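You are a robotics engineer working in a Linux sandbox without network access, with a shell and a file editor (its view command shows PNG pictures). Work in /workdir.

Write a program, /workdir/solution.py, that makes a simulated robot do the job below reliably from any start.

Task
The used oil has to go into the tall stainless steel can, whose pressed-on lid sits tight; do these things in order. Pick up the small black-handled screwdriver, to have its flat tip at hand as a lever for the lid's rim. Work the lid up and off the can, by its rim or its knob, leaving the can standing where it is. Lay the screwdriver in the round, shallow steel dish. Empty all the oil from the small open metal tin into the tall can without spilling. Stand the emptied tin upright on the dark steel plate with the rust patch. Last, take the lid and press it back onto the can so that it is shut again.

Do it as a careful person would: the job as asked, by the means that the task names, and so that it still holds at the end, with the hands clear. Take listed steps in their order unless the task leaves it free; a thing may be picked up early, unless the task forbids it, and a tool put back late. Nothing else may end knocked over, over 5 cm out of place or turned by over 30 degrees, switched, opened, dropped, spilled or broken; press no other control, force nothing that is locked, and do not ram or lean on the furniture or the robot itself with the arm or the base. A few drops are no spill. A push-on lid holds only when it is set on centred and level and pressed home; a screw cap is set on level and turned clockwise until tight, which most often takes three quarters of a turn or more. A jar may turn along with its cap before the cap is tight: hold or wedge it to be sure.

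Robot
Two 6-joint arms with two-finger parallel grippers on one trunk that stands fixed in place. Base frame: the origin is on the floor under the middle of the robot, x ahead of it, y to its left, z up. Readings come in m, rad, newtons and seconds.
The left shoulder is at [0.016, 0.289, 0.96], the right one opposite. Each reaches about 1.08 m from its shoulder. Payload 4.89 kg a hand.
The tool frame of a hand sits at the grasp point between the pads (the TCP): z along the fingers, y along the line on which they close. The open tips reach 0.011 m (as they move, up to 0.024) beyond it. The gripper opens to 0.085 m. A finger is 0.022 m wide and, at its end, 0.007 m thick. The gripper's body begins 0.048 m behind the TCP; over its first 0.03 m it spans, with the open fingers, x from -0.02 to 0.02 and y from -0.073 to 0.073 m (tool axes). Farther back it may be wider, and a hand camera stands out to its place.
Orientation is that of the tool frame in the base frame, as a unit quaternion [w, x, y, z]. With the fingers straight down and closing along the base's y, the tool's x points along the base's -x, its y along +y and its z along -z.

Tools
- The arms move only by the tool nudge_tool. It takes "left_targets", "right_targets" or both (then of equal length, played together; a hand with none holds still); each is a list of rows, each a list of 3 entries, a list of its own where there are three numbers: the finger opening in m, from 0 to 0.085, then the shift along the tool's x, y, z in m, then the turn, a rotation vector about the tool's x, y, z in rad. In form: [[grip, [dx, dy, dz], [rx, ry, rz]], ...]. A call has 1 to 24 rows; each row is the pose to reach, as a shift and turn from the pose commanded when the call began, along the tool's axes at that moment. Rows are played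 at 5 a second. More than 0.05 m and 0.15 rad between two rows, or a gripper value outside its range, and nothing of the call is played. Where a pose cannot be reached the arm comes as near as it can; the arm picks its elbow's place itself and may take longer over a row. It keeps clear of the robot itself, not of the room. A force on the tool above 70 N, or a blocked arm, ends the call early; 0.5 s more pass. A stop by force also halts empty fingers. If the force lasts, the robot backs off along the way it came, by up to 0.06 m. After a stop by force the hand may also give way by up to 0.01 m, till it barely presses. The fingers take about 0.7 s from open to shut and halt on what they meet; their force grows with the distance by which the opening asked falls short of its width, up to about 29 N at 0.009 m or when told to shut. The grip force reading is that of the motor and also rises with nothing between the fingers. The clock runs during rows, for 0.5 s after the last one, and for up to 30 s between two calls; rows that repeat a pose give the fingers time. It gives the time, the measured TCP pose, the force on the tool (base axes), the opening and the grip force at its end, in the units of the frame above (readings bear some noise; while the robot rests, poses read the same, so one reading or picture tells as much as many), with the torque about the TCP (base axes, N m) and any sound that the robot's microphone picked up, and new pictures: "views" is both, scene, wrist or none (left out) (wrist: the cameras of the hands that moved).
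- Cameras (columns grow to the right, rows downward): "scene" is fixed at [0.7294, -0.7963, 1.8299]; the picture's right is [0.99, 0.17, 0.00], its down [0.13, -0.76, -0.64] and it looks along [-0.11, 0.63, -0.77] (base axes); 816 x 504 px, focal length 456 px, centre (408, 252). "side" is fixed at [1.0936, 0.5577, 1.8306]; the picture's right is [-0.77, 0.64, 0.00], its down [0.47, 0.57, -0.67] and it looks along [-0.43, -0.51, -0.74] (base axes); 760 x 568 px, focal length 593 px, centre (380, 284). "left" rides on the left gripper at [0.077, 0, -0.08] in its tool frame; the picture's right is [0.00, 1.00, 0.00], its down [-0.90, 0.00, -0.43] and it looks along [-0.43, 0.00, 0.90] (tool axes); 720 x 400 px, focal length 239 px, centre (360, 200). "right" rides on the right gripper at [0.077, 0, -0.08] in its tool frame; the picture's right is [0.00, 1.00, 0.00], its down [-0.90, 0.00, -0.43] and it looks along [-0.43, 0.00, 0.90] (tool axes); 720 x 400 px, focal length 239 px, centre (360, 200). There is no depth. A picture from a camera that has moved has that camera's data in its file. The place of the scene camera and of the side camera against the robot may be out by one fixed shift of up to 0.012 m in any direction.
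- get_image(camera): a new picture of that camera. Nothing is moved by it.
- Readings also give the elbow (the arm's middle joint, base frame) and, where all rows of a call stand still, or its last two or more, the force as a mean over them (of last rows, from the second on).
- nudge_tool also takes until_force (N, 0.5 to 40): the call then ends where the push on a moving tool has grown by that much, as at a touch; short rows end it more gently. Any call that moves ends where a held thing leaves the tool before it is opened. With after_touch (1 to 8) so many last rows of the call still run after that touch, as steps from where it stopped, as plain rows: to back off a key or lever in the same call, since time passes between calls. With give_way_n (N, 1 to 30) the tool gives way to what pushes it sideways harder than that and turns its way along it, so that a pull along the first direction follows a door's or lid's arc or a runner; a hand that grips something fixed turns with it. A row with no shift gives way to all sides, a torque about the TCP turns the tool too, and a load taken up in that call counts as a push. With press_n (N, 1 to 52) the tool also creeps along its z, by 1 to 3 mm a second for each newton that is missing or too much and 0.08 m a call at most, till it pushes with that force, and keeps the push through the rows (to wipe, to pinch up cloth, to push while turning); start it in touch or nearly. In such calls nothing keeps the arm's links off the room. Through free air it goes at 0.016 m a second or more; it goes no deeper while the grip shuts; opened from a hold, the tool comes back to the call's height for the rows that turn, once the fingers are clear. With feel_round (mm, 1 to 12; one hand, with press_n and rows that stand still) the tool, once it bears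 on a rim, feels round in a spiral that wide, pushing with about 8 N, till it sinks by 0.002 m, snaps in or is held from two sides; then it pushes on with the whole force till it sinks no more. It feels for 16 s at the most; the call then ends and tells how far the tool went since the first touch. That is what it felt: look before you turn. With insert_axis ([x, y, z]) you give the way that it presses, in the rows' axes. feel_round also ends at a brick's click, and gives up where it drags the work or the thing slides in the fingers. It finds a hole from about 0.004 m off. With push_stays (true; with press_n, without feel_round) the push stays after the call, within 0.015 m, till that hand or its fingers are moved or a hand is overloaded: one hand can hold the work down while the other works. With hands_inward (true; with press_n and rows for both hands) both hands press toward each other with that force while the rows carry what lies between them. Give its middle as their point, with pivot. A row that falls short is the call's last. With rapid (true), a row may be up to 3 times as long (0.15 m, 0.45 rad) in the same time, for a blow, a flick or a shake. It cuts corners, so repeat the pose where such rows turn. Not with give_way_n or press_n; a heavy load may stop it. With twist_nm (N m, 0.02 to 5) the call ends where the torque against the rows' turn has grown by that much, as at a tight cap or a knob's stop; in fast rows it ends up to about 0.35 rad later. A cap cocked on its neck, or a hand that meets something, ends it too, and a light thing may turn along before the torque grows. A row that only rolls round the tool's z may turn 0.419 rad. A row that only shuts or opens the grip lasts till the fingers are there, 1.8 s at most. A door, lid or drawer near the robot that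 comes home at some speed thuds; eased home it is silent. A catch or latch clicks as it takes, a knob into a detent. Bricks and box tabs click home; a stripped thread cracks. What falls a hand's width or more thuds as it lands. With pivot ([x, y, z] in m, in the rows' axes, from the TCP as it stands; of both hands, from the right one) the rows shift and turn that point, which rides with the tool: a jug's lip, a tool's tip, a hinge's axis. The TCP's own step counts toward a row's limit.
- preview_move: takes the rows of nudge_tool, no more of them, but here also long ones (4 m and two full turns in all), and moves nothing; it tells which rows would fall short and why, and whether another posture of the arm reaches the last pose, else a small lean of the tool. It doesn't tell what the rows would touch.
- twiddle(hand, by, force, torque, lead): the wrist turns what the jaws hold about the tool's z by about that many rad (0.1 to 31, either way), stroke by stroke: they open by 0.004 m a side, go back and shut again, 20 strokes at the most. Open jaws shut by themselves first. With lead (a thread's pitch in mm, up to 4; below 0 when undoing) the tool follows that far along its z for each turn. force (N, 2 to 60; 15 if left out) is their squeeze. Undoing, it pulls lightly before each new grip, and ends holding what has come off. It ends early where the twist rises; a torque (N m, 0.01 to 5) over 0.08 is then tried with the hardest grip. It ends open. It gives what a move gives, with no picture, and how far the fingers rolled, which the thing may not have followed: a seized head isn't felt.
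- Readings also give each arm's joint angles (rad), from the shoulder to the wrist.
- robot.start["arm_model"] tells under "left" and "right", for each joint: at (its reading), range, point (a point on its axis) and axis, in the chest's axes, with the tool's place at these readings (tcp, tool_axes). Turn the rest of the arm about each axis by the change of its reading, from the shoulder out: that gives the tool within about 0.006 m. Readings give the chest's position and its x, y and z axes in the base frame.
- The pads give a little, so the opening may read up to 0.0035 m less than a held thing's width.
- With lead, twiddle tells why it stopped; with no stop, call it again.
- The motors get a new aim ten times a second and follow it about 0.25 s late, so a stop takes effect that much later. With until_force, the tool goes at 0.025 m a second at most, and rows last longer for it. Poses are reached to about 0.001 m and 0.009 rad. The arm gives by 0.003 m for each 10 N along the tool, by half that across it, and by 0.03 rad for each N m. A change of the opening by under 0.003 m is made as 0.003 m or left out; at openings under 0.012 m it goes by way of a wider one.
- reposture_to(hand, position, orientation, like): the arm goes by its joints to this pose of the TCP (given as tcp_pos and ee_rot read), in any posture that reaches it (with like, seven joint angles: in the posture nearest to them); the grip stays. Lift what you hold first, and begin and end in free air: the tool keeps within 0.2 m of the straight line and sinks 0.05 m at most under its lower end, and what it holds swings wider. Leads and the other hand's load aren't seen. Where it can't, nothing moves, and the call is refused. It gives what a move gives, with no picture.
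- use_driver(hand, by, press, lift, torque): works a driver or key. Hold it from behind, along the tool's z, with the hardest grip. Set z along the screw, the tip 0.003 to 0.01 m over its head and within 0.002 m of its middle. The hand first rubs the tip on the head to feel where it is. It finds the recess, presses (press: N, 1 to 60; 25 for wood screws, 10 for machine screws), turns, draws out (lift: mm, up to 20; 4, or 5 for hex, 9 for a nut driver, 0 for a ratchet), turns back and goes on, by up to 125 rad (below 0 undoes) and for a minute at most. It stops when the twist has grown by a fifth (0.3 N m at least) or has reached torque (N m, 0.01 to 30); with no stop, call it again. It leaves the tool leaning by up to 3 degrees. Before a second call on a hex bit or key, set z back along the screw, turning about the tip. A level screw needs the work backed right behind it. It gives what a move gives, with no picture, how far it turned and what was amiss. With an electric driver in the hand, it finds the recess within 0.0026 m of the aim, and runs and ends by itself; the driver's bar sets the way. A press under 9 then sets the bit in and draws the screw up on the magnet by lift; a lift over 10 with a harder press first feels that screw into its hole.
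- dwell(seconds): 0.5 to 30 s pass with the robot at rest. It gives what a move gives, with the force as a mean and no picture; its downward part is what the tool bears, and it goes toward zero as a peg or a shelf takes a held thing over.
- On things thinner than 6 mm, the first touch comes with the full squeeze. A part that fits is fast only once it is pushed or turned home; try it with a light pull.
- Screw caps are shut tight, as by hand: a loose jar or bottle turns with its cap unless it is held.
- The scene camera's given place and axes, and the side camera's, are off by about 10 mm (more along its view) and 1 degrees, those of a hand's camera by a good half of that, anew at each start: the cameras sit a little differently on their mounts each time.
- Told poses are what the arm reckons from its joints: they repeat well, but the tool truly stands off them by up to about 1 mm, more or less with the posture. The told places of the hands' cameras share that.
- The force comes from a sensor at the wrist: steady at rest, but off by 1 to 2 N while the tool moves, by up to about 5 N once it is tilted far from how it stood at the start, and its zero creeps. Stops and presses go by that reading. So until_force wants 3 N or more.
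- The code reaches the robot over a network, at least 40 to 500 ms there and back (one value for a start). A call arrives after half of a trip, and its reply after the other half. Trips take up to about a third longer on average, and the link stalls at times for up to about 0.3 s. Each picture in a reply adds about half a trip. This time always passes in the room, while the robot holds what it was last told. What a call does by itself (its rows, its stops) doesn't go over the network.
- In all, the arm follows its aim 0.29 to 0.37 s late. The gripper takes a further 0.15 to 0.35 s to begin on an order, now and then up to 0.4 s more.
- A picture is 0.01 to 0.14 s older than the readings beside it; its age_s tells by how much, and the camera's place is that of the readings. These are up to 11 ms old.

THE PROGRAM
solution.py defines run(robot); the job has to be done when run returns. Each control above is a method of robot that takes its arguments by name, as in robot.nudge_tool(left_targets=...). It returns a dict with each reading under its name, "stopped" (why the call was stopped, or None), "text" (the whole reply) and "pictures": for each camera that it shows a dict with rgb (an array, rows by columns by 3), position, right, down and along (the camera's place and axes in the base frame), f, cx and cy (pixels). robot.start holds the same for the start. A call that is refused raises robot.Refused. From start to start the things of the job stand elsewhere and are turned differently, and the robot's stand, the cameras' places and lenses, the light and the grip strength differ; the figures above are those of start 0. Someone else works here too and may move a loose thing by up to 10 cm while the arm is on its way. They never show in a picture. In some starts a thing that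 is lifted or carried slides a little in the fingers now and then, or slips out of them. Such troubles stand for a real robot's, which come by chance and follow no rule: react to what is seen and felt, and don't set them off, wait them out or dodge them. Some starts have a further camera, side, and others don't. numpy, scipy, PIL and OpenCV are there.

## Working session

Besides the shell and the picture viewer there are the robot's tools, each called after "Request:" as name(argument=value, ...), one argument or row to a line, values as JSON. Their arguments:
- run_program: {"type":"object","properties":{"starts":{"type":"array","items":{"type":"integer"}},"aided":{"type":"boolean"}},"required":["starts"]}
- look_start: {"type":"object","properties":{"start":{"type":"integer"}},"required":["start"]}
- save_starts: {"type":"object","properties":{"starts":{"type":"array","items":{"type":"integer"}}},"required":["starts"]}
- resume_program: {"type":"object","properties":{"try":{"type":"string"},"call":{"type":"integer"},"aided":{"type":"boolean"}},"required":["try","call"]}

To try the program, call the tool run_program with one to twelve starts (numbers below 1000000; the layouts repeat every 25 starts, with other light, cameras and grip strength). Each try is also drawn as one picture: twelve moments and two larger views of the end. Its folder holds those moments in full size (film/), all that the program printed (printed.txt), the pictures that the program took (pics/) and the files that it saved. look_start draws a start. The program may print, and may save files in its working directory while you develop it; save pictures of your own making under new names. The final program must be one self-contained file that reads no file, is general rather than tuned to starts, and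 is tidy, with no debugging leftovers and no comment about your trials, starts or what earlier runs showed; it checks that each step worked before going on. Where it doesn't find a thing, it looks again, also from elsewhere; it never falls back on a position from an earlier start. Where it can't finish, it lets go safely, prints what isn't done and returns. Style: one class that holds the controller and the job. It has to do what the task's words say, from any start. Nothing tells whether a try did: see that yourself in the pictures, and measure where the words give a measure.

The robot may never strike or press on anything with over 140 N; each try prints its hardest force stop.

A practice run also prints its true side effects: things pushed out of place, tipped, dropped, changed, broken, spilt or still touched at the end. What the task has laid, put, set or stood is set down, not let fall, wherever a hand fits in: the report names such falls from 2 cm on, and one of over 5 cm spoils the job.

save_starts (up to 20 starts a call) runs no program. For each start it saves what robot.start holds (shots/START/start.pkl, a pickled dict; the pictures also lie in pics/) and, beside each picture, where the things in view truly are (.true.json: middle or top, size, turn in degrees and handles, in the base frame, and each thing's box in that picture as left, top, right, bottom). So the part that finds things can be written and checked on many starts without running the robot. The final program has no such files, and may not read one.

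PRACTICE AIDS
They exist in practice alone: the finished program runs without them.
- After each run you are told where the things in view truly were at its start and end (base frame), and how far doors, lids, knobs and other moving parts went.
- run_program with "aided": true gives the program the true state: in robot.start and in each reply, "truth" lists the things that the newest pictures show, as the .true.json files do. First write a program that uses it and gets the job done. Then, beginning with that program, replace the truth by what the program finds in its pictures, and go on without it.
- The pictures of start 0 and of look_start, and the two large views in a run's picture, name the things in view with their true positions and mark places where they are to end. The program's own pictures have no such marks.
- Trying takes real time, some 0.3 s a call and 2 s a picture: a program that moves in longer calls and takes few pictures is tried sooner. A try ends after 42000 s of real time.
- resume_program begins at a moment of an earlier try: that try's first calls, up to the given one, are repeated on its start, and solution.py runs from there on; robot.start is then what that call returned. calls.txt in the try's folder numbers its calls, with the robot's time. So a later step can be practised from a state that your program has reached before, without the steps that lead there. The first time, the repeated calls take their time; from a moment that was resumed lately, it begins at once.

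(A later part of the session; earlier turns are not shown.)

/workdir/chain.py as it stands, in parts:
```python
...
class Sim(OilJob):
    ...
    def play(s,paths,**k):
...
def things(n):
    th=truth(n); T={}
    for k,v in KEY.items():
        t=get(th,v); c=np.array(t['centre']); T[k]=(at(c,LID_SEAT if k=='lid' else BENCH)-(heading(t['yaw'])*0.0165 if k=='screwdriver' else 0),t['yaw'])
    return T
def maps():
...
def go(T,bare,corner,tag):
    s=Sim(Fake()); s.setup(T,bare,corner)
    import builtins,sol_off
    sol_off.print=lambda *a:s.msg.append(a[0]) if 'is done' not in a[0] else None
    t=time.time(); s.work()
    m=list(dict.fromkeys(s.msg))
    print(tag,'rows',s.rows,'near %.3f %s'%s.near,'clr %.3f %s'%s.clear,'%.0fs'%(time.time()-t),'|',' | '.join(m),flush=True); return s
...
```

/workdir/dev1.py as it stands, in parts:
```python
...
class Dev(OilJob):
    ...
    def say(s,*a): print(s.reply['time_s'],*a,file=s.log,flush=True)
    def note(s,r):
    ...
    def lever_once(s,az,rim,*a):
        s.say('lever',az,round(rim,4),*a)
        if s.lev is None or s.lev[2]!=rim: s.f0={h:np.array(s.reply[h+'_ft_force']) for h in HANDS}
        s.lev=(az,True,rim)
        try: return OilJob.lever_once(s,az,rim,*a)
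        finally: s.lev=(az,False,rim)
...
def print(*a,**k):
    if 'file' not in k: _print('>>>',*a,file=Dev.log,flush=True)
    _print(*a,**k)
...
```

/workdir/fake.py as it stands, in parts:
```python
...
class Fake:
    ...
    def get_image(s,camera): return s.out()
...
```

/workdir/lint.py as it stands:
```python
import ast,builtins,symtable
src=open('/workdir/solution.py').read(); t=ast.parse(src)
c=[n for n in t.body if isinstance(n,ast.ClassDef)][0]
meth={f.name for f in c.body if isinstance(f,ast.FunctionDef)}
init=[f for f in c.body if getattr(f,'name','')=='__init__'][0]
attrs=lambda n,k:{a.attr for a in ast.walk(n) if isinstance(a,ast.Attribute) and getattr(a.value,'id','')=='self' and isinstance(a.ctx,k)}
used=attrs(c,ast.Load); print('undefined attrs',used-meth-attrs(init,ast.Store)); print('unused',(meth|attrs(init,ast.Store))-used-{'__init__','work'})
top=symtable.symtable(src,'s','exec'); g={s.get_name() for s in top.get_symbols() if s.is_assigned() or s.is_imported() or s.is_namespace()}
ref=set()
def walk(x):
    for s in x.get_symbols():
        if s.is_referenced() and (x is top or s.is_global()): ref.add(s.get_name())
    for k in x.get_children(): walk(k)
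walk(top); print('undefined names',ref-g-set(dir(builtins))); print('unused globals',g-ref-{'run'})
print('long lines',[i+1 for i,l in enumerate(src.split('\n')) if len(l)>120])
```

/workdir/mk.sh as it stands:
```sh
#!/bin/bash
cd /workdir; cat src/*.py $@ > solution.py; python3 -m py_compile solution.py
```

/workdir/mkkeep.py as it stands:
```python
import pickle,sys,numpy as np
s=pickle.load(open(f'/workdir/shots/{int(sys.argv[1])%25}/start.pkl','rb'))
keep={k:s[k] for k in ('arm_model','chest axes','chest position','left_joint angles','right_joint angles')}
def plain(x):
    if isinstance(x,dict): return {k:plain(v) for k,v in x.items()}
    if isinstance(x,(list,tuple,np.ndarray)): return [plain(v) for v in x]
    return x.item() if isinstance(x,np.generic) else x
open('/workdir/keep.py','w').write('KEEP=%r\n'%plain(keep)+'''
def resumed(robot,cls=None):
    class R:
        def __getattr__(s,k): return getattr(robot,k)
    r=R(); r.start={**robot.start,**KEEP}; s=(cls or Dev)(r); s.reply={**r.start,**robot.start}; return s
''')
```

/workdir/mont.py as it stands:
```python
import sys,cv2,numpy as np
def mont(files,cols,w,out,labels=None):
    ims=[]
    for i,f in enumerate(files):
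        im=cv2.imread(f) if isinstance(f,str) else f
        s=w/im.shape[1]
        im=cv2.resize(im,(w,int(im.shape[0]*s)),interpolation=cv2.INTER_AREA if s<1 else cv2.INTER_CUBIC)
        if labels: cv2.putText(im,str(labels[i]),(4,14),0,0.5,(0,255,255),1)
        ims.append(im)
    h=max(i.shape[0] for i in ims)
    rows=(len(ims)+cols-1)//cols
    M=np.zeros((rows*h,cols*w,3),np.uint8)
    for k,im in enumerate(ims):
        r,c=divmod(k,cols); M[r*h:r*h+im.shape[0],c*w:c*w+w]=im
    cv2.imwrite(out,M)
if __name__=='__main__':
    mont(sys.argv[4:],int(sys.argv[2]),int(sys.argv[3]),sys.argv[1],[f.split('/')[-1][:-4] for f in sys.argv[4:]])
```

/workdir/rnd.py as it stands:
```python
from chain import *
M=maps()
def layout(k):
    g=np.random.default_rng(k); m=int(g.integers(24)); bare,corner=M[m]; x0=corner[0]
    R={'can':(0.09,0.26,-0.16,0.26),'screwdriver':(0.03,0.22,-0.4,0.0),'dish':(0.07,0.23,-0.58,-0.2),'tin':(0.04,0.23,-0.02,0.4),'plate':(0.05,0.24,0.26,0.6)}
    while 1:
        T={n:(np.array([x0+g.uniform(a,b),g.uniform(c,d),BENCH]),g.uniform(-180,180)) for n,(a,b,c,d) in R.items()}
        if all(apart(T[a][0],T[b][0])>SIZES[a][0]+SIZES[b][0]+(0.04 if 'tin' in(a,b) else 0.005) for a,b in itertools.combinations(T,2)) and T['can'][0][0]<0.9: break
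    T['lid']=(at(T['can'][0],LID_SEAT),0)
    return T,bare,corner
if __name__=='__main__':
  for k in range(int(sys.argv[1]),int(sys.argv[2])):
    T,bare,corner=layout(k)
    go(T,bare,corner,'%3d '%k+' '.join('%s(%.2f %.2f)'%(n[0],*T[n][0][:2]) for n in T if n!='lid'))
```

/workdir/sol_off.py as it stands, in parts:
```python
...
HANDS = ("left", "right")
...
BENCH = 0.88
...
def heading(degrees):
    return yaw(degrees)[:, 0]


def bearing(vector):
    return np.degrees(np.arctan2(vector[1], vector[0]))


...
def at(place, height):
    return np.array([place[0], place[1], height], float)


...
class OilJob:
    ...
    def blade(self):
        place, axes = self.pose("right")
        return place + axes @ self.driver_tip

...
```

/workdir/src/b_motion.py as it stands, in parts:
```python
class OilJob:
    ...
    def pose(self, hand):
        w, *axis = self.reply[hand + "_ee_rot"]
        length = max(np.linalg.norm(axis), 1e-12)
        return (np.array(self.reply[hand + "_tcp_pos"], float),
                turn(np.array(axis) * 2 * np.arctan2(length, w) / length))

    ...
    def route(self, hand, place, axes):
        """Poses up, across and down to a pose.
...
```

```bash
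cd /workdir && cat > ld.py <<'E'
from chain import *
import chain
M=maps(); R=[]
op=Sim.go
def g(s,h,p,a):
    path=s.route(h,p,a); who=[f.function for f in inspect.stack(0)[1:5]]
    if s.held[h]:
        P=np.array([q for q,_ in path]); R.append('%s:%s z%.2f/%.2f e%.2f'%(s.held[h][:3],who[0][:4],P[:,2].max()-BENCH,p[2]-BENCH,P[:,0].min()-s.corner[0])+(' az%d'%bearing(a[:,2]) if who[0]=='look_at' and s.held[h]=='tin' else ''))
    s.play({h:path})
Sim.go=g
for n in map(int,sys.argv[1:]):
    R.clear(); go(things(n),*M.get(n,M[0]),'%2d'%n); print('    ',' | '.join(R))
E
python3 ld.py 0 6 11 13 16 20 23
```

```text
 0 rows 800 near 0.169 g clr 0.009 take left 1s | 
     scr:pry_ z0.27/0.27 e0.05 | scr:rest z0.22/0.22 e0.19 | lid:set_ z0.27/0.10 e0.17 | scr:look z0.22/0.16 e0.11 | scr:set_ z0.17/0.09 e0.10 | tin:look z0.27/0.27 e0.08 az-47 | tin:pour z0.27/0.25 e0.11 | tin:look z0.27/0.10 e0.09 az-83 | tin:set_ z0.10/0.08 e0.09 | lid:shut z0.27/0.26 e0.17
 6 rows 800 near 0.169 g clr 0.009 take left 1s | tight look at the plate 0.42
     scr:pry_ z0.27/0.27 e0.05 | scr:rest z0.22/0.22 e0.19 | lid:set_ z0.27/0.10 e0.09 | scr:look z0.22/0.16 e0.17 | scr:set_ z0.17/0.09 e0.16 | tin:look z0.27/0.27 e0.09 az-69 | tin:pour z0.27/0.25 e0.09 | tin:look z0.27/0.10 e0.00 az-66 | tin:set_ z0.10/0.08 e0.00 | lid:shut z0.27/0.26 e0.09
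11 rows 909 near 0.046 g clr 0.009 take left 1s | 
     scr:pry_ z0.27/0.27 e0.10 | scr:rest z0.22/0.22 e0.19 | lid:set_ z0.27/0.10 e0.13 | scr:look z0.22/0.16 e0.15 | scr:set_ z0.17/0.09 e0.14 | tin:look z0.27/0.27 e0.04 az47 | tin:pour z0.27/0.25 e0.04 | tin:look z0.27/0.10 e0.10 az67 | tin:set_ z0.17/0.08 e0.10 | lid:shut z0.27/0.26 e0.13
13 rows 838 near 0.129 g clr 0.009 take left 1s | 
     scr:pry_ z0.27/0.27 e0.10 | scr:rest z0.22/0.22 e0.19 | lid:set_ z0.27/0.10 e0.17 | scr:look z0.22/0.16 e0.09 | scr:set_ z0.17/0.09 e0.09 | tin:look z0.27/0.27 e0.05 az-51 | tin:pour z0.27/0.25 e0.09 | tin:look z0.27/0.10 e0.06 az-72 | tin:set_ z0.10/0.08 e0.06 | lid:shut z0.27/0.26 e0.17
16 rows 820 near 0.157 g clr 0.009 take left 1s | tight look at the plate 0.47
     scr:pry_ z0.27/0.27 e0.13 | scr:rest z0.22/0.22 e0.19 | lid:set_ z0.27/0.10 e0.08 | scr:look z0.22/0.16 e0.18 | scr:set_ z0.17/0.09 e0.17 | tin:look z0.27/0.27 e0.03 az-47 | tin:pour z0.27/0.25 e0.08 | tin:look z0.27/0.10 e0.01 az-69 | tin:set_ z0.10/0.08 e0.01 | lid:shut z0.27/0.26 e0.08
20 rows 846 near 0.169 g clr 0.009 take left 1s | 
     scr:pry_ z0.27/0.27 e0.09 | scr:rest z0.22/0.22 e0.19 | lid:set_ z0.27/0.10 e0.09 | scr:look z0.22/0.16 e0.17 | scr:set_ z0.17/0.09 e0.17 | tin:look z0.27/0.27 e0.08 az-46 | tin:pour z0.27/0.25 e0.08 | tin:look z0.27/0.10 e0.09 az-49 | tin:set_ z0.17/0.08 e0.09 | lid:shut z0.27/0.26 e0.09
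23 rows 814 near 0.169 g clr 0.009 take left 1s | 
     scr:pry_ z0.27/0.27 e0.03 | scr:rest z0.22/0.22 e0.19 | lid:set_ z0.27/0.10 e0.11 | scr:look z0.22/0.16 e0.19 | scr:set_ z0.17/0.09 e0.20 | tin:look z0.27/0.27 e0.04 az-50 | tin:pour z0.27/0.25 e0.10 | tin:look z0.27/0.10 e0.09 az-68 | tin:set_ z0.10/0.08 e0.09 | lid:shut z0.27/0.26 e0.11
```

```bash
cd /workdir && python3 rnd.py 0 60 | grep -vE "\| *$" | grep -E "off-path|UNREACH|Trouble|near 0.0[0-5]|near -|clr -|clr 0.00[0-4]" | cut -c1-260; echo done; python3 - <<'E'
from rnd import *
M=maps(); T=things(11)
op=Sim.play
def p(s,paths,**k):
    a=s.near; r=op(s,paths,**k)
    if s.near!=a: print(s.near,{h:s.p[h][0].round(2) for h in HANDS},s.held)
    return r
Sim.play=p
go(T,*M[11],'11'); print(T['can'])
E
```

```text
 12 c(0.90 -0.12) s(0.69 -0.40) d(0.87 -0.32) t(0.69 0.33) p(0.86 0.43) rows 516 near 0.201 look_at clr 0.009 take left 3s | Trouble with pouring the oil: there is no safe way to look at the tin. | Not done: pouring the oil, standing the tin on the plate, shut
 18 c(0.86 -0.04) s(0.86 -0.17) d(0.81 -0.40) t(0.75 0.29) p(0.87 0.58) rows 815 near 0.170 rest clr 0.009 take left 1s | off-path pry_lid right 3
 27 c(0.85 0.25) s(0.87 -0.09) d(0.85 -0.50) t(0.78 0.08) p(0.83 0.56) rows 865 near 0.169 look_at clr 0.009 take left 1s | off-path take right 10
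 33 c(0.87 -0.15) s(0.76 -0.24) d(0.87 -0.47) t(0.76 0.07) p(0.75 0.53) rows 444 near 0.158 rest clr 0.009 take left 2s | Trouble with pouring the oil: there is no safe way to look at the tin. | Not done: pouring the oil, standing the tin on the plate, shuttin
 57 c(0.65 -0.05) s(0.68 -0.26) d(0.78 -0.36) t(0.72 0.08) p(0.76 0.52) rows 850 near 0.169 look_at clr 0.004 look_at left 1s | tight take the tin 0.17 | tight look at the can 0.40
done
(np.float64(0.201), 'p') {'left': array([0.58, 0.42, 1.2 ]), 'right': array([ 0.58, -0.18,  1.2 ])} {'left': None, 'right': None}
(np.float64(0.169), 'p') {'left': array([ 0.73, -0.  ,  1.18]), 'right': array([ 0.82, -0.2 ,  1.15])} {'left': None, 'right': 'screwdriver'}
(np.float64(0.162), 'p') {'left': array([0.69, 0.06, 1.03]), 'right': array([ 0.77, -0.11,  1.1 ])} {'left': None, 'right': 'screwdriver'}
(np.float64(0.155), 'p') {'left': array([0.69, 0.06, 1.03]), 'right': array([ 0.77, -0.11,  1.07])} {'left': None, 'right': 'screwdriver'}
(np.float64(0.146), 'p') {'left': array([0.71, 0.03, 1.03]), 'right': array([ 0.78, -0.13,  1.04])} {'left': None, 'right': 'screwdriver'}
(np.float64(0.122), 'p') {'left': array([0.71, 0.02, 1.03]), 'right': array([ 0.78, -0.12,  1.04])} {'left': None, 'right': 'screwdriver'}
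(np.float64(0.117), 'p') {'left': array([0.71, 0.02, 1.03]), 'right': array([ 0.78, -0.12,  1.04])} {'left': None, 'right': 'screwdriver'}
(np.float64(0.107), 'p') {'left': array([0.72, 0.02, 1.03]), 'right': array([ 0.77, -0.11,  1.04])} {'left': None, 'right': 'screwdriver'}
(np.float64(0.104), 'p') {'left': array([0.72, 0.02, 1.03]), 'right': array([ 0.77, -0.11,  1.05])} {'left': None, 'right': 'screwdriver'}
(np.float64(0.103), 'p') {'left': array([0.72, 0.02, 1.03]), 'right': array([ 0.77, -0.11,  1.06])} {'left': None, 'right': 'screwdriver'}
(np.float64(0.046), 'p') {'left': array([ 0.64, -0.12,  1.15]), 'right': array([ 0.48, -0.42,  1.22])} {'left': 'tin', 'right': None}
11 rows 2238 near 0.046 p clr 0.022 p left 3s | Trouble with shutting the can: the lid did not go home. | Not done: shutting the can.
(array([ 0.736, -0.017,  0.88 ]), 35.0)
```

```bash
cd /workdir && ./mk.sh && python3 lint.py && cp solution.py final_065.py
```

```text
undefined attrs set()
unused set()
undefined names set()
unused globals set()
long lines []
```

Request:
run_program(
  starts=[136],
)

```text
start 136: the program ran to its end; ended at 654 s after 280 calls; force stops 0; side effects: none; picture: runs/065_start136/film.png
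truly, at the start (base frame, m): small screwdriver middle [0.701, -0.187, 0.886], turned -60.0 degrees; stainless rag can middle [0.736, -0.017, 0.971], turned 35.0 degrees; steel parts dish middle [0.744, -0.345, 0.901], turned 11.0 degrees; open oil tin middle [0.696, 0.154, 0.901], turned 155.0 degrees; rusty steel plate middle [0.749, 0.507, 0.885], turned -95.0 degrees; rag can lid middle [0.736, -0.017, 1.064], turned 35.0 degrees
truly, at the end (base frame, m): small screwdriver middle [0.745, -0.345, 0.9], turned 6.0 degrees; stainless rag can middle [0.747, -0.022, 0.971], turned 40.0 degrees; steel parts dish middle [0.744, -0.345, 0.901], turned 11.0 degrees; open oil tin middle [0.745, 0.505, 0.911], turned -170.0 degrees; rusty steel plate middle [0.749, 0.507, 0.885], turned -95.0 degrees; rag can lid middle [0.747, -0.022, 1.064], turned 41.0 degrees; aluminium workpiece middle [0.58, -0.715, 1.023], turned -90.0 degrees; vice jaw middle [0.568, -0.713, 0.955], slid to -0.0004 (shut -0.036, open 0.07); vice handle middle [0.474, -0.712, 0.933], turned to -39.4 degrees (shut 0.0, open 360.0); vice tommy bar middle [0.471, -0.67, 0.882], slid to -0.0 (shut 0.0, open 0.132)
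truly, parts that move: vice jaw slides from -36 (shut) to 70 (open) mm: -0.4 at the start, -0.4 to -0.4 on the way, -0.4 at the end; vice handle turns from 0 (shut) to 360 (open) degrees: -39.4 at the start, -39.4 to -39.4 on the way, -39.4 at the end; vice tommy bar slides from 0 (shut) to 132 (open) mm: -0 at the start, -0 to -0 on the way, -0 at the end; lamp lower arm turns from -10 (shut) to 14 (open) degrees: -0 at the start, -0 to -0 on the way, -0 at the end
Trouble with taking the lid off: the lid is still fast.
Trouble with taking the lid off: the lid is still fast.
The job is done.
```

View /workdir/runs/065_start136/film.png

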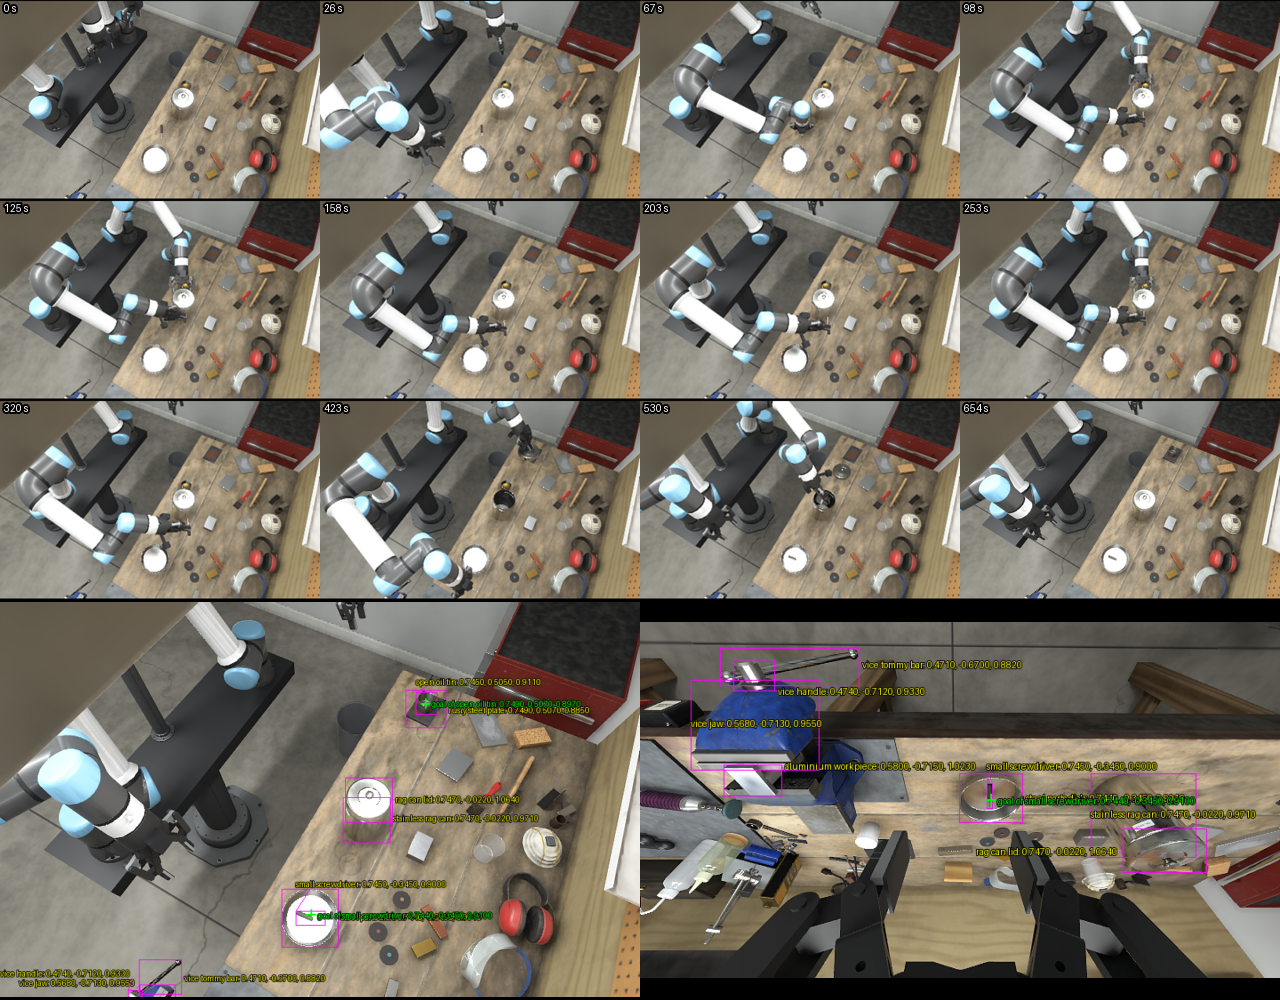

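```bash
cd /workdir && ls runs/065_start136/pics | grep png | head -30 | tr '\n' ' '; sed -n 26,75p runs/065_start136/calls.txt | tr '\n' ';'; grep -l "still fast" runs/*/printed.txt; cat lv.sh; cat pv.py
```

```text
000_left.png 000_right.png 000_scene.png 000_side.png 003_left.png 006_right.png 010_left.png 012_right.png 016_left.png 018_right.png 022_left.png 024_right.png 028_left.png 030_right.png 035_right.png 050_left.png 105_right.png 116_left.png 166_right.png 176_left.png 217_left.png 220_left.png 237_right.png 247_right.png 253_left.png 258_left.png 266_left.png 268_left.png 271_left.png 281_left.png 26 56.2 s nudge_tool;27 59.7 s nudge_tool;28 61.0 s dwell;29 61.4 s get_image;30 64.3 s nudge_tool;31 67.3 s nudge_tool;32 68.7 s dwell;33 70.6 s nudge_tool;34 72.4 s nudge_tool;35 78.3 s nudge_tool;36 80.9 s nudge_tool;37 86.0 s nudge_tool;38 87.4 s dwell;39 87.9 s get_image;40 91.5 s nudge_tool;41 93.3 s nudge_tool;42 95.9 s nudge_tool;43 97.7 s nudge_tool;44 99.9 s nudge_tool;45 101.5 s nudge_tool;46 103.4 s nudge_tool;47 105.2 s nudge_tool;48 107.0 s nudge_tool;49 110.1 s nudge_tool;50 111.7 s nudge_tool;51 114.3 s nudge_tool;52 115.6 s nudge_tool;53 117.5 s nudge_tool;54 119.1 s nudge_tool;55 120.9 s nudge_tool;56 122.7 s nudge_tool;57 124.5 s nudge_tool;58 127.7 s nudge_tool;59 129.4 s nudge_tool;60 132.0 s nudge_tool;61 133.2 s nudge_tool;62 135.1 s nudge_tool;63 136.8 s nudge_tool;64 138.6 s nudge_tool;65 140.4 s nudge_tool;66 142.2 s nudge_tool;67 145.2 s nudge_tool;68 146.9 s nudge_tool;69 149.5 s nudge_tool;70 150.7 s nudge_tool;71 152.2 s nudge_tool;72 153.8 s nudge_tool;73 158.2 s nudge_tool;74 163.7 s nudge_tool;75 168.2 s nudge_tool;runs/028_start11/printed.txt
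runs/031_start10/printed.txt
runs/031_start14/printed.txt
runs/031_start7/printed.txt
runs/065_start136/printed.txt
for d in $@; do echo -n "${d##*start}: "; grep -E "lever |heard" $d/log.txt | grep -v '>>>' | awk '{$1="";printf "%s |",$0} END{print ""}' | sed "s/\['heard: //g; s/'\]//g; s/lever //g"; done
import sys,cv2,glob
from mont import mont
ims=[];lab=[]
d=glob.glob('runs/'+sys.argv[2])[0]; fs=sorted(f for f in glob.glob(d+'/pics/*.png') if not f.split('/')[-1].startswith('000'))
for i in sys.argv[3:]: ims.append(cv2.imread(fs[int(i)])); lab.append(i+' '+fs[int(i)].split('/')[-1])
mont(ims,2,int(sys.argv[1]),'v/a.png',lab)
```

```bash
cd /workdir && ./mk.sh dev1.py
```

```text
(no output)
```

Request:
run_program(
  starts=[136],
  aided=true,
)

```text
start 136: the program ran to its end; ended at 404 s after 167 calls; force stops 0; side effects: none; picture: runs/066_start136/film.png
truly, at the start (base frame, m): small screwdriver middle [0.701, -0.187, 0.886], turned -60.0 degrees; stainless rag can middle [0.736, -0.017, 0.971], turned 35.0 degrees; steel parts dish middle [0.744, -0.345, 0.901], turned 11.0 degrees; open oil tin middle [0.696, 0.154, 0.901], turned 155.0 degrees; rusty steel plate middle [0.749, 0.507, 0.885], turned -95.0 degrees; rag can lid middle [0.736, -0.017, 1.064], turned 35.0 degrees
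truly, at the end (base frame, m): small screwdriver middle [0.743, -0.346, 0.9], turned 6.0 degrees; stainless rag can middle [0.739, -0.018, 0.971], turned 37.0 degrees; steel parts dish middle [0.744, -0.345, 0.901], turned 11.0 degrees; open oil tin middle [0.748, 0.505, 0.911], turned -175.0 degrees; rusty steel plate middle [0.749, 0.507, 0.885], turned -95.0 degrees; rag can lid middle [0.739, -0.018, 1.064], turned 36.0 degrees; aluminium workpiece middle [0.58, -0.715, 1.023], turned -90.0 degrees; vice jaw middle [0.568, -0.713, 0.955], slid to -0.0004 (shut -0.036, open 0.07); vice handle middle [0.474, -0.712, 0.933], turned to -39.4 degrees (shut 0.0, open 360.0); vice tommy bar middle [0.471, -0.67, 0.882], slid to -0.0 (shut 0.0, open 0.132)
truly, parts that move: vice jaw slides from -36 (shut) to 70 (open) mm: -0.4 at the start, -0.4 to -0.4 on the way, -0.4 at the end; vice handle turns from 0 (shut) to 360 (open) degrees: -39.4 at the start, -39.4 to -39.4 on the way, -39.4 at the end; vice tommy bar slides from 0 (shut) to 132 (open) mm: -0 at the start, -0 to -0 on the way, -0 at the end; lamp lower arm turns from -10 (shut) to 14 (open) degrees: -0 at the start, -0 to -0 on the way, -0 at the end
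The job is done.
```

```bash
cd /workdir; cat runs/066_start136/log.txt | cut -c1-190 | head -70; bash lv.sh runs/04[5]_start* runs/039* runs/040* | cut -c1-150
```

```text
36.2 see 9 lid [ 0.7359 -0.0152  1.042 ] 0.0 score 0.32 err [-0.1  1.8] 
36.2 see 9 tin [0.6957 0.1551 0.88  ] 0.0 score 0.59 err [-0.3  1.1] 
36.2 see 9 dish [ 0.7452 -0.3449  0.88  ] 0.0 score 0.50 err [1.2 0.1] 
36.2 see 9 plate [0.7462 0.5062 0.88  ] 85.0 score 0.50 err [-2.8 -0.8] 
36.2 see 9 screwdriver [ 0.6934 -0.1719  0.88  ] 300.0 score 0.44 err [0.6 0.8] 0
61.5 see 10 screwdriver [ 0.6924 -0.1728  0.88  ] 299.0 score 0.63 err [-0.4 -0.1] -1
69.1     Fz right -0.1
71.2 took screwdriver [ 0.6962 -0.1796  0.9053] [ 0.  0. -1.] 0.0129 F0 -0.1
88.0 see 11 lid [ 0.7351 -0.0159  1.042 ] 0.0 score 0.32 err [-0.9  1.1] 
98.3 lever 120 1.0425 1
100.4 r u -59.8 v  0.5 z 1036.8 e  0.0  0.0 F  -0.5   0.2   1.0 | l u  49.5 v  0.8 z 1032.6 e  0.0  0.0 F   1.3  -0.6  -0.2 | gap 12.9
102.1 r u -59.7 v  0.3 z 1042.8 e  0.2 -0.8 F  -0.8   0.0  -3.3 | l u  49.6 v  0.7 z 1032.6 e  0.2  0.0 F   0.5  -0.3  -0.1 | gap 12.9
103.9 r u -60.6 v -1.0 z 1042.9 e -7.5 -0.6 F -17.8  -0.4  -1.5 | l u  48.2 v -0.3 z 1032.2 e  5.7  2.2 F  17.2   1.5   2.2 | gap 12.9
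103.9     ['heard: pop']
105.7 r u -60.3 v -0.8 z 1043.0 e -7.1 -0.6 F -17.1  -0.9  -1.3 | l u  48.4 v -0.3 z 1032.2 e  5.9  2.2 F  17.8   1.8   2.2 | gap 12.9
107.6 r u -60.3 v -0.8 z 1043.4 e -7.1 -0.1 F -17.9  -0.0  -1.4 | l u  48.6 v -0.4 z 1032.2 e  6.1  2.2 F  18.4   1.7   2.0 | gap 12.9
107.6     ['heard: snap']
110.6 r u -59.2 v -0.2 z 1048.6 e  0.5 -0.5 F  -0.2  -0.8  -2.2 | l u  49.4 v -0.7 z 1031.9 e -0.1 -0.1 F   0.1   0.4  -0.1 | gap 12.9
112.2 r u -59.8 v -0.7 z 1053.1 e -0.0 -0.9 F   0.6   0.2  -2.9 | l u  49.6 v -0.8 z 1032.1 e  0.1  0.1 F   0.1   0.4  -0.4 | gap 12.9
114.9 r u -59.2 v -0.6 z 1036.1 e  0.6 -0.4 F  -0.9   0.8   0.8 | l u  49.9 v -0.9 z 1032.1 e  0.4  0.1 F   0.6   0.5  -0.4 | gap 12.9
116.1 r u -66.5 v -1.4 z 1036.3 e  0.3 -0.2 F   0.2  -0.1  -0.2 | l u  56.4 v -1.0 z 1032.2 e -0.2  0.2 F  -0.6   0.4  -0.2 | gap 12.9
116.1 lever 120 1.0425 2
118.0 r u -59.4 v -0.7 z 1036.5 e  0.0  0.0 F  -0.3  -0.4   0.5 | l u  49.6 v -0.7 z 1031.7 e  0.0  0.0 F   1.9   0.1   0.2 | gap 12.9
119.6 r u -59.7 v -1.2 z 1044.5 e -0.3 -0.8 F   0.5   0.3  -2.6 | l u  49.5 v -0.7 z 1031.8 e -0.0  0.1 F   0.3  -0.2   0.1 | gap 12.9
121.5 r u -60.6 v -2.2 z 1044.9 e -8.5 -0.1 F -19.8  -1.5  -0.9 | l u  48.0 v -1.5 z 1031.6 e  6.1  1.6 F  20.3   0.9   2.6 | gap 12.9
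123.3 r u -60.5 v -1.7 z 1044.7 e -8.5 -0.5 F -19.8  -0.8  -2.0 | l u  47.8 v -1.4 z 1031.6 e  5.9  1.6 F  20.0   1.1   2.6 | gap 12.9
123.3     ['heard: pop']
125.2 r u -60.6 v -2.0 z 1044.9 e -8.4  0.1 F -19.1  -0.4  -0.5 | l u  47.9 v -1.5 z 1031.6 e  6.0  1.6 F  19.4   0.7   2.4 | gap 12.9
127.0 r u -60.8 v -1.8 z 1044.5 e -8.4 -0.1 F -18.5  -1.0  -0.8 | l u  47.6 v -1.4 z 1031.6 e  5.8  1.6 F  19.0   0.6   2.2 | gap 12.9
130.1 r u -60.7 v -1.4 z 1050.0 e -0.5 -0.3 F  -1.1  -0.4  -0.4 | l u  48.3 v -1.8 z 1031.8 e -0.3 -0.2 F   0.4  -0.3   0.1 | gap 12.9
131.7 r u -60.9 v -1.5 z 1055.3 e -0.8 -0.0 F  -0.8  -0.9  -0.4 | l u  48.4 v -1.7 z 1031.8 e -0.3 -0.2 F   0.2   0.3   0.0 | gap 12.9
134.5 r u -61.1 v -1.6 z 1036.3 e -0.2 -0.2 F   0.1   0.3   1.3 | l u  48.5 v -1.8 z 1031.8 e -0.2 -0.2 F   1.8  -0.1  -0.4 | gap 12.9
135.7 r u -68.1 v -1.6 z 1036.2 e -0.2 -0.3 F  -0.3  -0.3   1.0 | l u  54.7 v -1.3 z 1032.0 e -0.9  0.0 F  -0.1   0.3  -0.1 | gap 12.9
147.9 see 12 lid [ 0.7389 -0.0167  1.042 ] 0.0 score 0.42 err [-0.1  1.3] 
151.6 check 13 lid 0.16 off 0.07 0.06
156.9     Fz left 1.0
159.1 took lid [ 0.7317 -0.0126  1.0944] [-0.71  0.   -0.71] 0.0225 F0 1.0
162.1     Fz left -1.3
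178.0 let go lid [0.74 0.32 0.88] dz -0.6 [-0.6  1.2  1.4]
190.2 see 14 dish [ 0.7456 -0.3443  0.88  ] 0.0 score 0.51 err [1.6 0.7] 
198.3 let go screwdriver [ 0.7377 -0.3451  0.8935] dz 1.3 [-0.1 -0.2  0.8]
208.6 check 15 dish 0.63 off 0.17 0.02
208.6 see 15 screwdriver [ 0.7291 -0.3466  0.8935] 6.0 score 0.54 err [2.5 1.2] 0
224.2 see 16 tin [0.6957 0.1549 0.88  ] 0.0 score 0.45 err [-0.3  0.9] 
243.2 check 17 tin 0.70 off 0.17 0.10
248.6     Fz left 1.2
251.3 took tin [0.6955 0.1555 0.9035] [ 0.76  0.01 -0.65] 0.0651 F0 1.2
261.6 see 18 can [ 0.7386 -0.0168  0.88  ] 0.0 score 0.82 err [-0.4  1.2] 
263.5 oil,wood [0.082 0.016]
271.4 check 20 can 0.58 off 0.59 0.08
305.5 oil,wood [0.    0.087]
320.6 see 22 plate [0.7475 0.5052 0.88  ] 85.0 score 0.40 err [-1.5 -1.8] 
332.4 let go tin [0.7475 0.5052 0.89  ] dz -0.1 [1.1 2.3 2.3]
341.9 check 23 plate 0.22 off 0.12 0.08
341.9 see 23 tin [0.7479 0.5067 0.89  ] 0.0 score 0.71 err [-0.1  1.7] 
341.9 see 23 tin [0.7479 0.5067 0.89  ] 0.0 score 0.71 err [-0.1  1.7] 
351.6 see 24 can [ 0.7378 -0.0168  0.88  ] 0.0 score 0.81 err [-1.2  1.2] 
357.4 see 25 lid [0.7401 0.3205 0.88  ] 0.0 score 0.37 err [-1.9  0.5] 
361.0 check 26 lid 0.29 off 0.08 0.05
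366.5     Fz left 1.2
368.5 took lid [0.7318 0.322  0.9316] [-0.71 -0.   -0.71] 0.0225 F0 1.2
382.2     Fz left -0.5
386.6 seat True 4s [ 0.1 -0.4  1.3]
390.9     ['heard: snap']
394.0 let go lid [ 0.7378 -0.0168  1.042 ] dz 0.0 [-1.3  1.3 -0.9]
>>> The job is done.
41:  120 1.0419 1 | pop | snap |
51:  120 1.0413 1 | pop | snap |
52:  120 1.0421 1 | pop | snap |
53:  120 1.0411 1 | pop | thud | snap |
54:  120 1.042 1 | pop | snap |
55:  120 1.042 1 | pop | snap |
56:  120 1.0418 1 | pop | snap |
57:  120 1.0413 1 | pop | snap |
58:  120 1.0409 1 | pop | snap |
59:  120 1.0417 1 | pop | thud | snap |
60:  120 1.0413 1 | pop | thud | snap |
61:  120 1.0409 1 | pop | snap | 120 1.0409 2 | pop | thud | snap |
11:  120 1.0414 1 | pop | snap |
19:  120 1.0409 1 | pop | snap | 120 1.0409 2 | pop | snap |
20:  120 1.0407 1 | pop | thud | snap |
21:  120 1.0418 1 | pop |
22: 
23:  120 1.0412 1 | pop | snap |
3:  120 1.0411 1 | pop | snap |
5:  120 1.0413 1 | pop |
21:  120 1.0421 1 | pop | snap |
22:  120 1.0415 1 | pop | snap |
24:  120 1.0415 1 | pop | snap |
41:  120 1.0418 1 | pop | snap |
42:  120 1.0412 1 | pop | snap |
43:  120 1.0416 1 | pop | snap |
44:  120 1.0411 1 | pop | thud | thud | snap |
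5:  120 1.0418 1 | pop | snap |
```

```bash
cd /workdir && python3 mkkeep.py 136 && cat > dev7.py <<'E'
class P(Dev):
    def play(s,paths,**k):
        r=Dev.play(s,paths,**k)
        if s.lev and s.lev[1]:
            s.note(s.robot.get_image(camera='left')); l=s.tr['lid']; c=s.tr['can']; d=s.tr.get('screwdriver',{})
            s.say('        lid',l['foot_top_z'],l['tilt'],'can',c['centre'],c['tilt'],'drv',d.get('centre'),d.get('tilt'))
        return r
def run(robot):
    s=resumed(robot,P); s.held['right']='screwdriver'; s.opening['right']=0.0
    s.note(s.robot.get_image(camera='left')); s.note(s.robot.get_image(camera='right'))
    s.places['can']=at(s.tr['can']['centre'],BENCH); p,A=s.pose('right')
    sign=np.sign(A[:,0]@heading(120)); s.driver_tip=np.array([sign*0.0485,0,0.0185])
    s.say(s.tr['screwdriver']); s.say(s.blade(),s.places['can'])
    rim=s.blade()[2]+0.0055
    for f in (1,2,3):
        s.lever_once(120,rim,f)
        if not s.lid_fast: break
    print(open('log.txt').read())
E
./mk.sh dev1.py keep.py dev7.py
```

```text
(no output)
```

Request:
resume_program(
  try="065_start136",
  call=43,
  aided=true,
)

```text
start 136: the program ran to its end; ended at 144 s after 38 calls; force stops 0; side effects: small driver is still touched; picture: runs/067_start136/film.png
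truly, at the start (base frame, m): small screwdriver middle [0.701, -0.187, 0.886], turned -60.0 degrees; stainless rag can middle [0.736, -0.017, 0.971], turned 35.0 degrees; steel parts dish middle [0.744, -0.345, 0.901], turned 11.0 degrees; open oil tin middle [0.696, 0.154, 0.901], turned 155.0 degrees; rusty steel plate middle [0.749, 0.507, 0.885], turned -95.0 degrees; rag can lid middle [0.736, -0.017, 1.064], turned 35.0 degrees
truly, at the end (base frame, m): small screwdriver middle [0.788, -0.112, 1.031], turned 120.0 degrees; stainless rag can middle [0.74, -0.019, 0.971], turned 36.0 degrees; steel parts dish middle [0.744, -0.345, 0.901], turned 11.0 degrees; open oil tin middle [0.696, 0.154, 0.901], turned 155.0 degrees; rusty steel plate middle [0.749, 0.507, 0.885], turned -95.0 degrees; rag can lid middle [0.74, -0.02, 1.065], turned 35.0 degrees; coarse buffing disc middle [0.945, -0.175, 0.885], turned -90.0 degrees; rough steel block middle [0.93, -0.01, 0.895], turned -90.0 degrees; medium buffing disc middle [0.922, -0.285, 0.885], turned -90.0 degrees; tarnished copper bar middle [1.045, -0.188, 0.888], turned -33.0 degrees; fine buffing disc middle [0.972, -0.325, 0.885], turned -90.0 degrees; tarnished brass block middle [1.045, -0.265, 0.89], turned -128.0 degrees; bright steel plate middle [0.925, 0.325, 0.886], turned -101.0 degrees; plastic rinsing cup middle [1.105, 0.07, 0.918], turned -90.0 degrees; tarnished steel bar middle [1.015, -0.43, 0.889], turned -82.0 degrees; oil brush middle [1.055, 0.25, 0.886], turned -107.0 degrees
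truly, parts that move: vice jaw slides from -36 (shut) to 70 (open) mm: -0.4 at the start, -0.4 to -0.4 on the way, -0.4 at the end; vice handle turns from 0 (shut) to 360 (open) degrees: -39.4 at the start, -39.4 to -39.4 on the way, -39.4 at the end; vice tommy bar slides from 0 (shut) to 132 (open) mm: -0 at the start, -0 to -0 on the way, -0 at the end
   0.2 | l u  49.5 v -1.1 z 1032.1 e  0.3  0.3 F   1.2  -0.5  -0.8 | gap 12.9
119.1         lid [1.043, 1.087] 0 can [0.739, -0.019, 0.971] 0 drv [0.786, -0.105, 1.03] 65
120.8 r u -64.7 v  0.5 z 1035.8 e -0.1 -0.6 F   0.8  -0.4   0.3 | l u  56.5 v -0.6 z 1032.3 e  0.3  0.5 F  -0.4  -0.1   0.1 | gap 12.9
120.8         lid [1.043, 1.087] 0 can [0.739, -0.019, 0.971] 0 drv [0.79, -0.111, 1.031] 65
120.8 lever 120 1.0421 2
123.2 r u -57.3 v  0.2 z 1035.7 e  0.0  0.0 F  -0.2   0.1  -0.4 | l u  49.5 v -0.8 z 1032.0 e  0.0  0.0 F   1.4  -0.1  -0.5 | gap 12.9
123.2         lid [1.043, 1.087] 0 can [0.738, -0.019, 0.971] 0 drv [0.786, -0.105, 1.03] 65
125.3 r u -57.4 v -0.0 z 1044.2 e -0.0 -0.6 F   0.7   0.0  -3.9 | l u  49.4 v -0.9 z 1032.1 e -0.2  0.1 F   0.7  -0.3   0.3 | gap 12.9
125.3         lid [1.042, 1.089] 1 can [0.739, -0.02, 0.972] 1 drv [0.786, -0.105, 1.04] 65
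127.8 r u -58.2 v -0.6 z 1044.4 e -8.1 -0.2 F -20.4  -1.0  -1.0 | l u  47.9 v -1.6 z 1031.7 e  6.1  1.9 F  19.5   0.3   2.3 | gap 12.9
127.8         lid [1.042, 1.089] 1 can [0.74, -0.021, 0.972] 1 drv [0.787, -0.106, 1.04] 65
127.8     ['heard: pop']
130.2 r u -58.3 v -0.5 z 1044.2 e -8.2 -0.5 F -18.0  -0.9  -3.3 | l u  47.8 v -1.5 z 1031.7 e  6.0  1.9 F  19.3   0.2   2.1 | gap 12.9
130.2         lid [1.043, 1.09] 1 can [0.74, -0.021, 0.972] 1 drv [0.787, -0.105, 1.046] 65
132.6 r u -58.4 v -0.4 z 1044.1 e -8.0 -0.2 F -18.6  -0.9  -2.9 | l u  47.8 v -1.6 z 1031.7 e  5.9  1.9 F  19.2   0.0   2.1 | gap 12.9
132.6         lid [1.043, 1.091] 2 can [0.74, -0.021, 0.972] 1 drv [0.786, -0.105, 1.053] 66
136.2 r u -58.5 v  0.7 z 1049.8 e -0.7 -0.1 F  -0.9  -0.5  -0.3 | l u  48.0 v -1.9 z 1031.9 e -0.8  0.1 F   0.2  -0.2   0.0 | gap 12.9
136.2         lid [1.04, 1.099] 5 can [0.741, -0.021, 0.973] 2 drv [0.786, -0.105, 1.058] 66
138.4 r u -58.0 v  1.6 z 1054.8 e -0.2 -0.1 F  -1.6  -0.1  -1.8 | l u  48.2 v -2.0 z 1031.9 e -0.6  0.1 F   0.8  -0.0  -0.3 | gap 12.9
138.4         lid [1.039, 1.103] 8 can [0.741, -0.021, 0.973] 2 drv [0.785, -0.105, 1.063] 66
141.5 r u -57.9 v  2.1 z 1036.0 e  0.1 -0.2 F  -0.4  -0.2   0.3 | l u  48.5 v -1.8 z 1032.0 e -0.3  0.2 F   2.0  -0.5  -1.0 | gap 12.9
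141.5         lid [1.043, 1.087] 0 can [0.74, -0.019, 0.971] 0 drv [0.785, -0.106, 1.031] 65
143.3 r u -65.1 v  2.3 z 1036.2 e -0.1  0.0 F   0.2  -0.4   0.2 | l u  55.5 v -1.8 z 1031.9 e -0.3  0.1 F  -0.3  -0.2  -0.2 | gap 12.9
143.3         lid [1.043, 1.087] 0 can [0.74, -0.019, 0.971] 0 drv [0.788, -0.112, 1.031] 65
```

```bash
cd /workdir && head -28 runs/067_start136/log.txt | cut -c1-330
```

```text
97.7 {'name': 'small screwdriver', 'centre': [0.791, -0.115, 1.032], 'size': [0.081, 0.013, 0.013], 'yaw': 120.0, 'tilt': 65, 'foot_top_z': [1.02, 1.044]}
97.7 [ 0.7691 -0.0775  1.0366] [ 0.736 -0.017  0.88 ]
97.7 lever 120 1.0421 1
100.9 r u -57.5 v  1.2 z 1037.3 e  0.0  0.0 F  -1.6  -0.4  -1.0 | l u  49.7 v  0.6 z 1031.7 e  0.0  0.0 F   0.1  -1.0  -0.3 | gap 12.9
100.9         lid [1.042, 1.086] 0 can [0.737, -0.02, 0.971] 0 drv [0.786, -0.105, 1.032] 65
103.0 r u -57.8 v  0.7 z 1042.2 e -0.3 -1.4 F  -0.4   0.0  -1.7 | l u  49.8 v  0.7 z 1031.7 e  0.1  0.0 F  -0.3  -0.4  -0.2 | gap 12.9
103.0         lid [1.042, 1.087] 0 can [0.738, -0.02, 0.971] 0 drv [0.786, -0.105, 1.037] 65
105.4 r u -58.4 v  0.1 z 1042.2 e -7.5 -1.1 F -18.8  -1.7  -3.1 | l u  48.2 v -0.1 z 1031.7 e  5.5  1.9 F  19.1   1.7   1.3 | gap 12.9
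105.4         lid [1.042, 1.087] 0 can [0.738, -0.02, 0.971] 0 drv [0.786, -0.106, 1.038] 65
105.4     ['heard: pop']
107.8 r u -58.0 v -0.1 z 1042.0 e -7.2 -1.4 F -18.1  -1.2  -3.2 | l u  48.4 v -0.4 z 1031.8 e  5.7  2.0 F  19.2   1.6   1.6 | gap 12.9
107.8         lid [1.041, 1.088] 1 can [0.739, -0.02, 0.972] 1 drv [0.786, -0.105, 1.043] 65
110.2 r u -58.4 v  0.1 z 1042.0 e -7.4 -1.3 F -18.5  -1.9  -3.3 | l u  48.2 v -0.3 z 1031.8 e  5.5  2.0 F  18.8   1.6   1.6 | gap 12.9
110.2         lid [1.041, 1.089] 1 can [0.739, -0.02, 0.972] 1 drv [0.786, -0.105, 1.051] 66
110.2     ['heard: snap']
113.7 r u -57.8 v  0.9 z 1047.2 e -0.0 -1.5 F   0.2  -1.1  -4.1 | l u  49.2 v -1.0 z 1032.2 e -0.0  0.4 F   0.4   0.0   0.0 | gap 12.9
113.7         lid [1.041, 1.094] 3 can [0.74, -0.023, 0.974] 3 drv [0.786, -0.104, 1.055] 66
115.9 r u -57.6 v  0.8 z 1052.9 e  0.3 -0.8 F   0.2  -0.8  -3.3 | l u  49.2 v -0.9 z 1032.1 e  0.0  0.3 F   0.3   0.3  -0.4 | gap 12.9
115.9         lid [1.04, 1.1] 6 can [0.741, -0.026, 0.977] 6 drv [0.786, -0.105, 1.061] 66
119.1 r u -57.5 v  0.1 z 1035.7 e  0.1 -0.7 F  -0.7  -0.6   0.2 | l u  49.5 v -1.1 z 1032.1 e  0.3  0.3 F   1.2  -0.5  -0.8 | gap 12.9
119.1         lid [1.043, 1.087] 0 can [0.739, -0.019, 0.971] 0 drv [0.786, -0.105, 1.03] 65
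120.8 r u -64.7 v  0.5 z 1035.8 e -0.1 -0.6 F   0.8  -0.4   0.3 | l u  56.5 v -0.6 z 1032.3 e  0.3  0.5 F  -0.4  -0.1   0.1 | gap 12.9
120.8         lid [1.043, 1.087] 0 can [0.739, -0.019, 0.971] 0 drv [0.79, -0.111, 1.031] 65
120.8 lever 120 1.0421 2
123.2 r u -57.3 v  0.2 z 1035.7 e  0.0  0.0 F  -0.2   0.1  -0.4 | l u  49.5 v -0.8 z 1032.0 e  0.0  0.0 F   1.4  -0.1  -0.5 | gap 12.9
123.2         lid [1.043, 1.087] 0 can [0.738, -0.019, 0.971] 0 drv [0.786, -0.105, 1.03] 65
125.3 r u -57.4 v -0.0 z 1044.2 e -0.0 -0.6 F   0.7   0.0  -3.9 | l u  49.4 v -0.9 z 1032.1 e -0.2  0.1 F   0.7  -0.3   0.3 | gap 12.9
125.3         lid [1.042, 1.089] 1 can [0.739, -0.02, 0.972] 1 drv [0.786, -0.105, 1.04] 65
```

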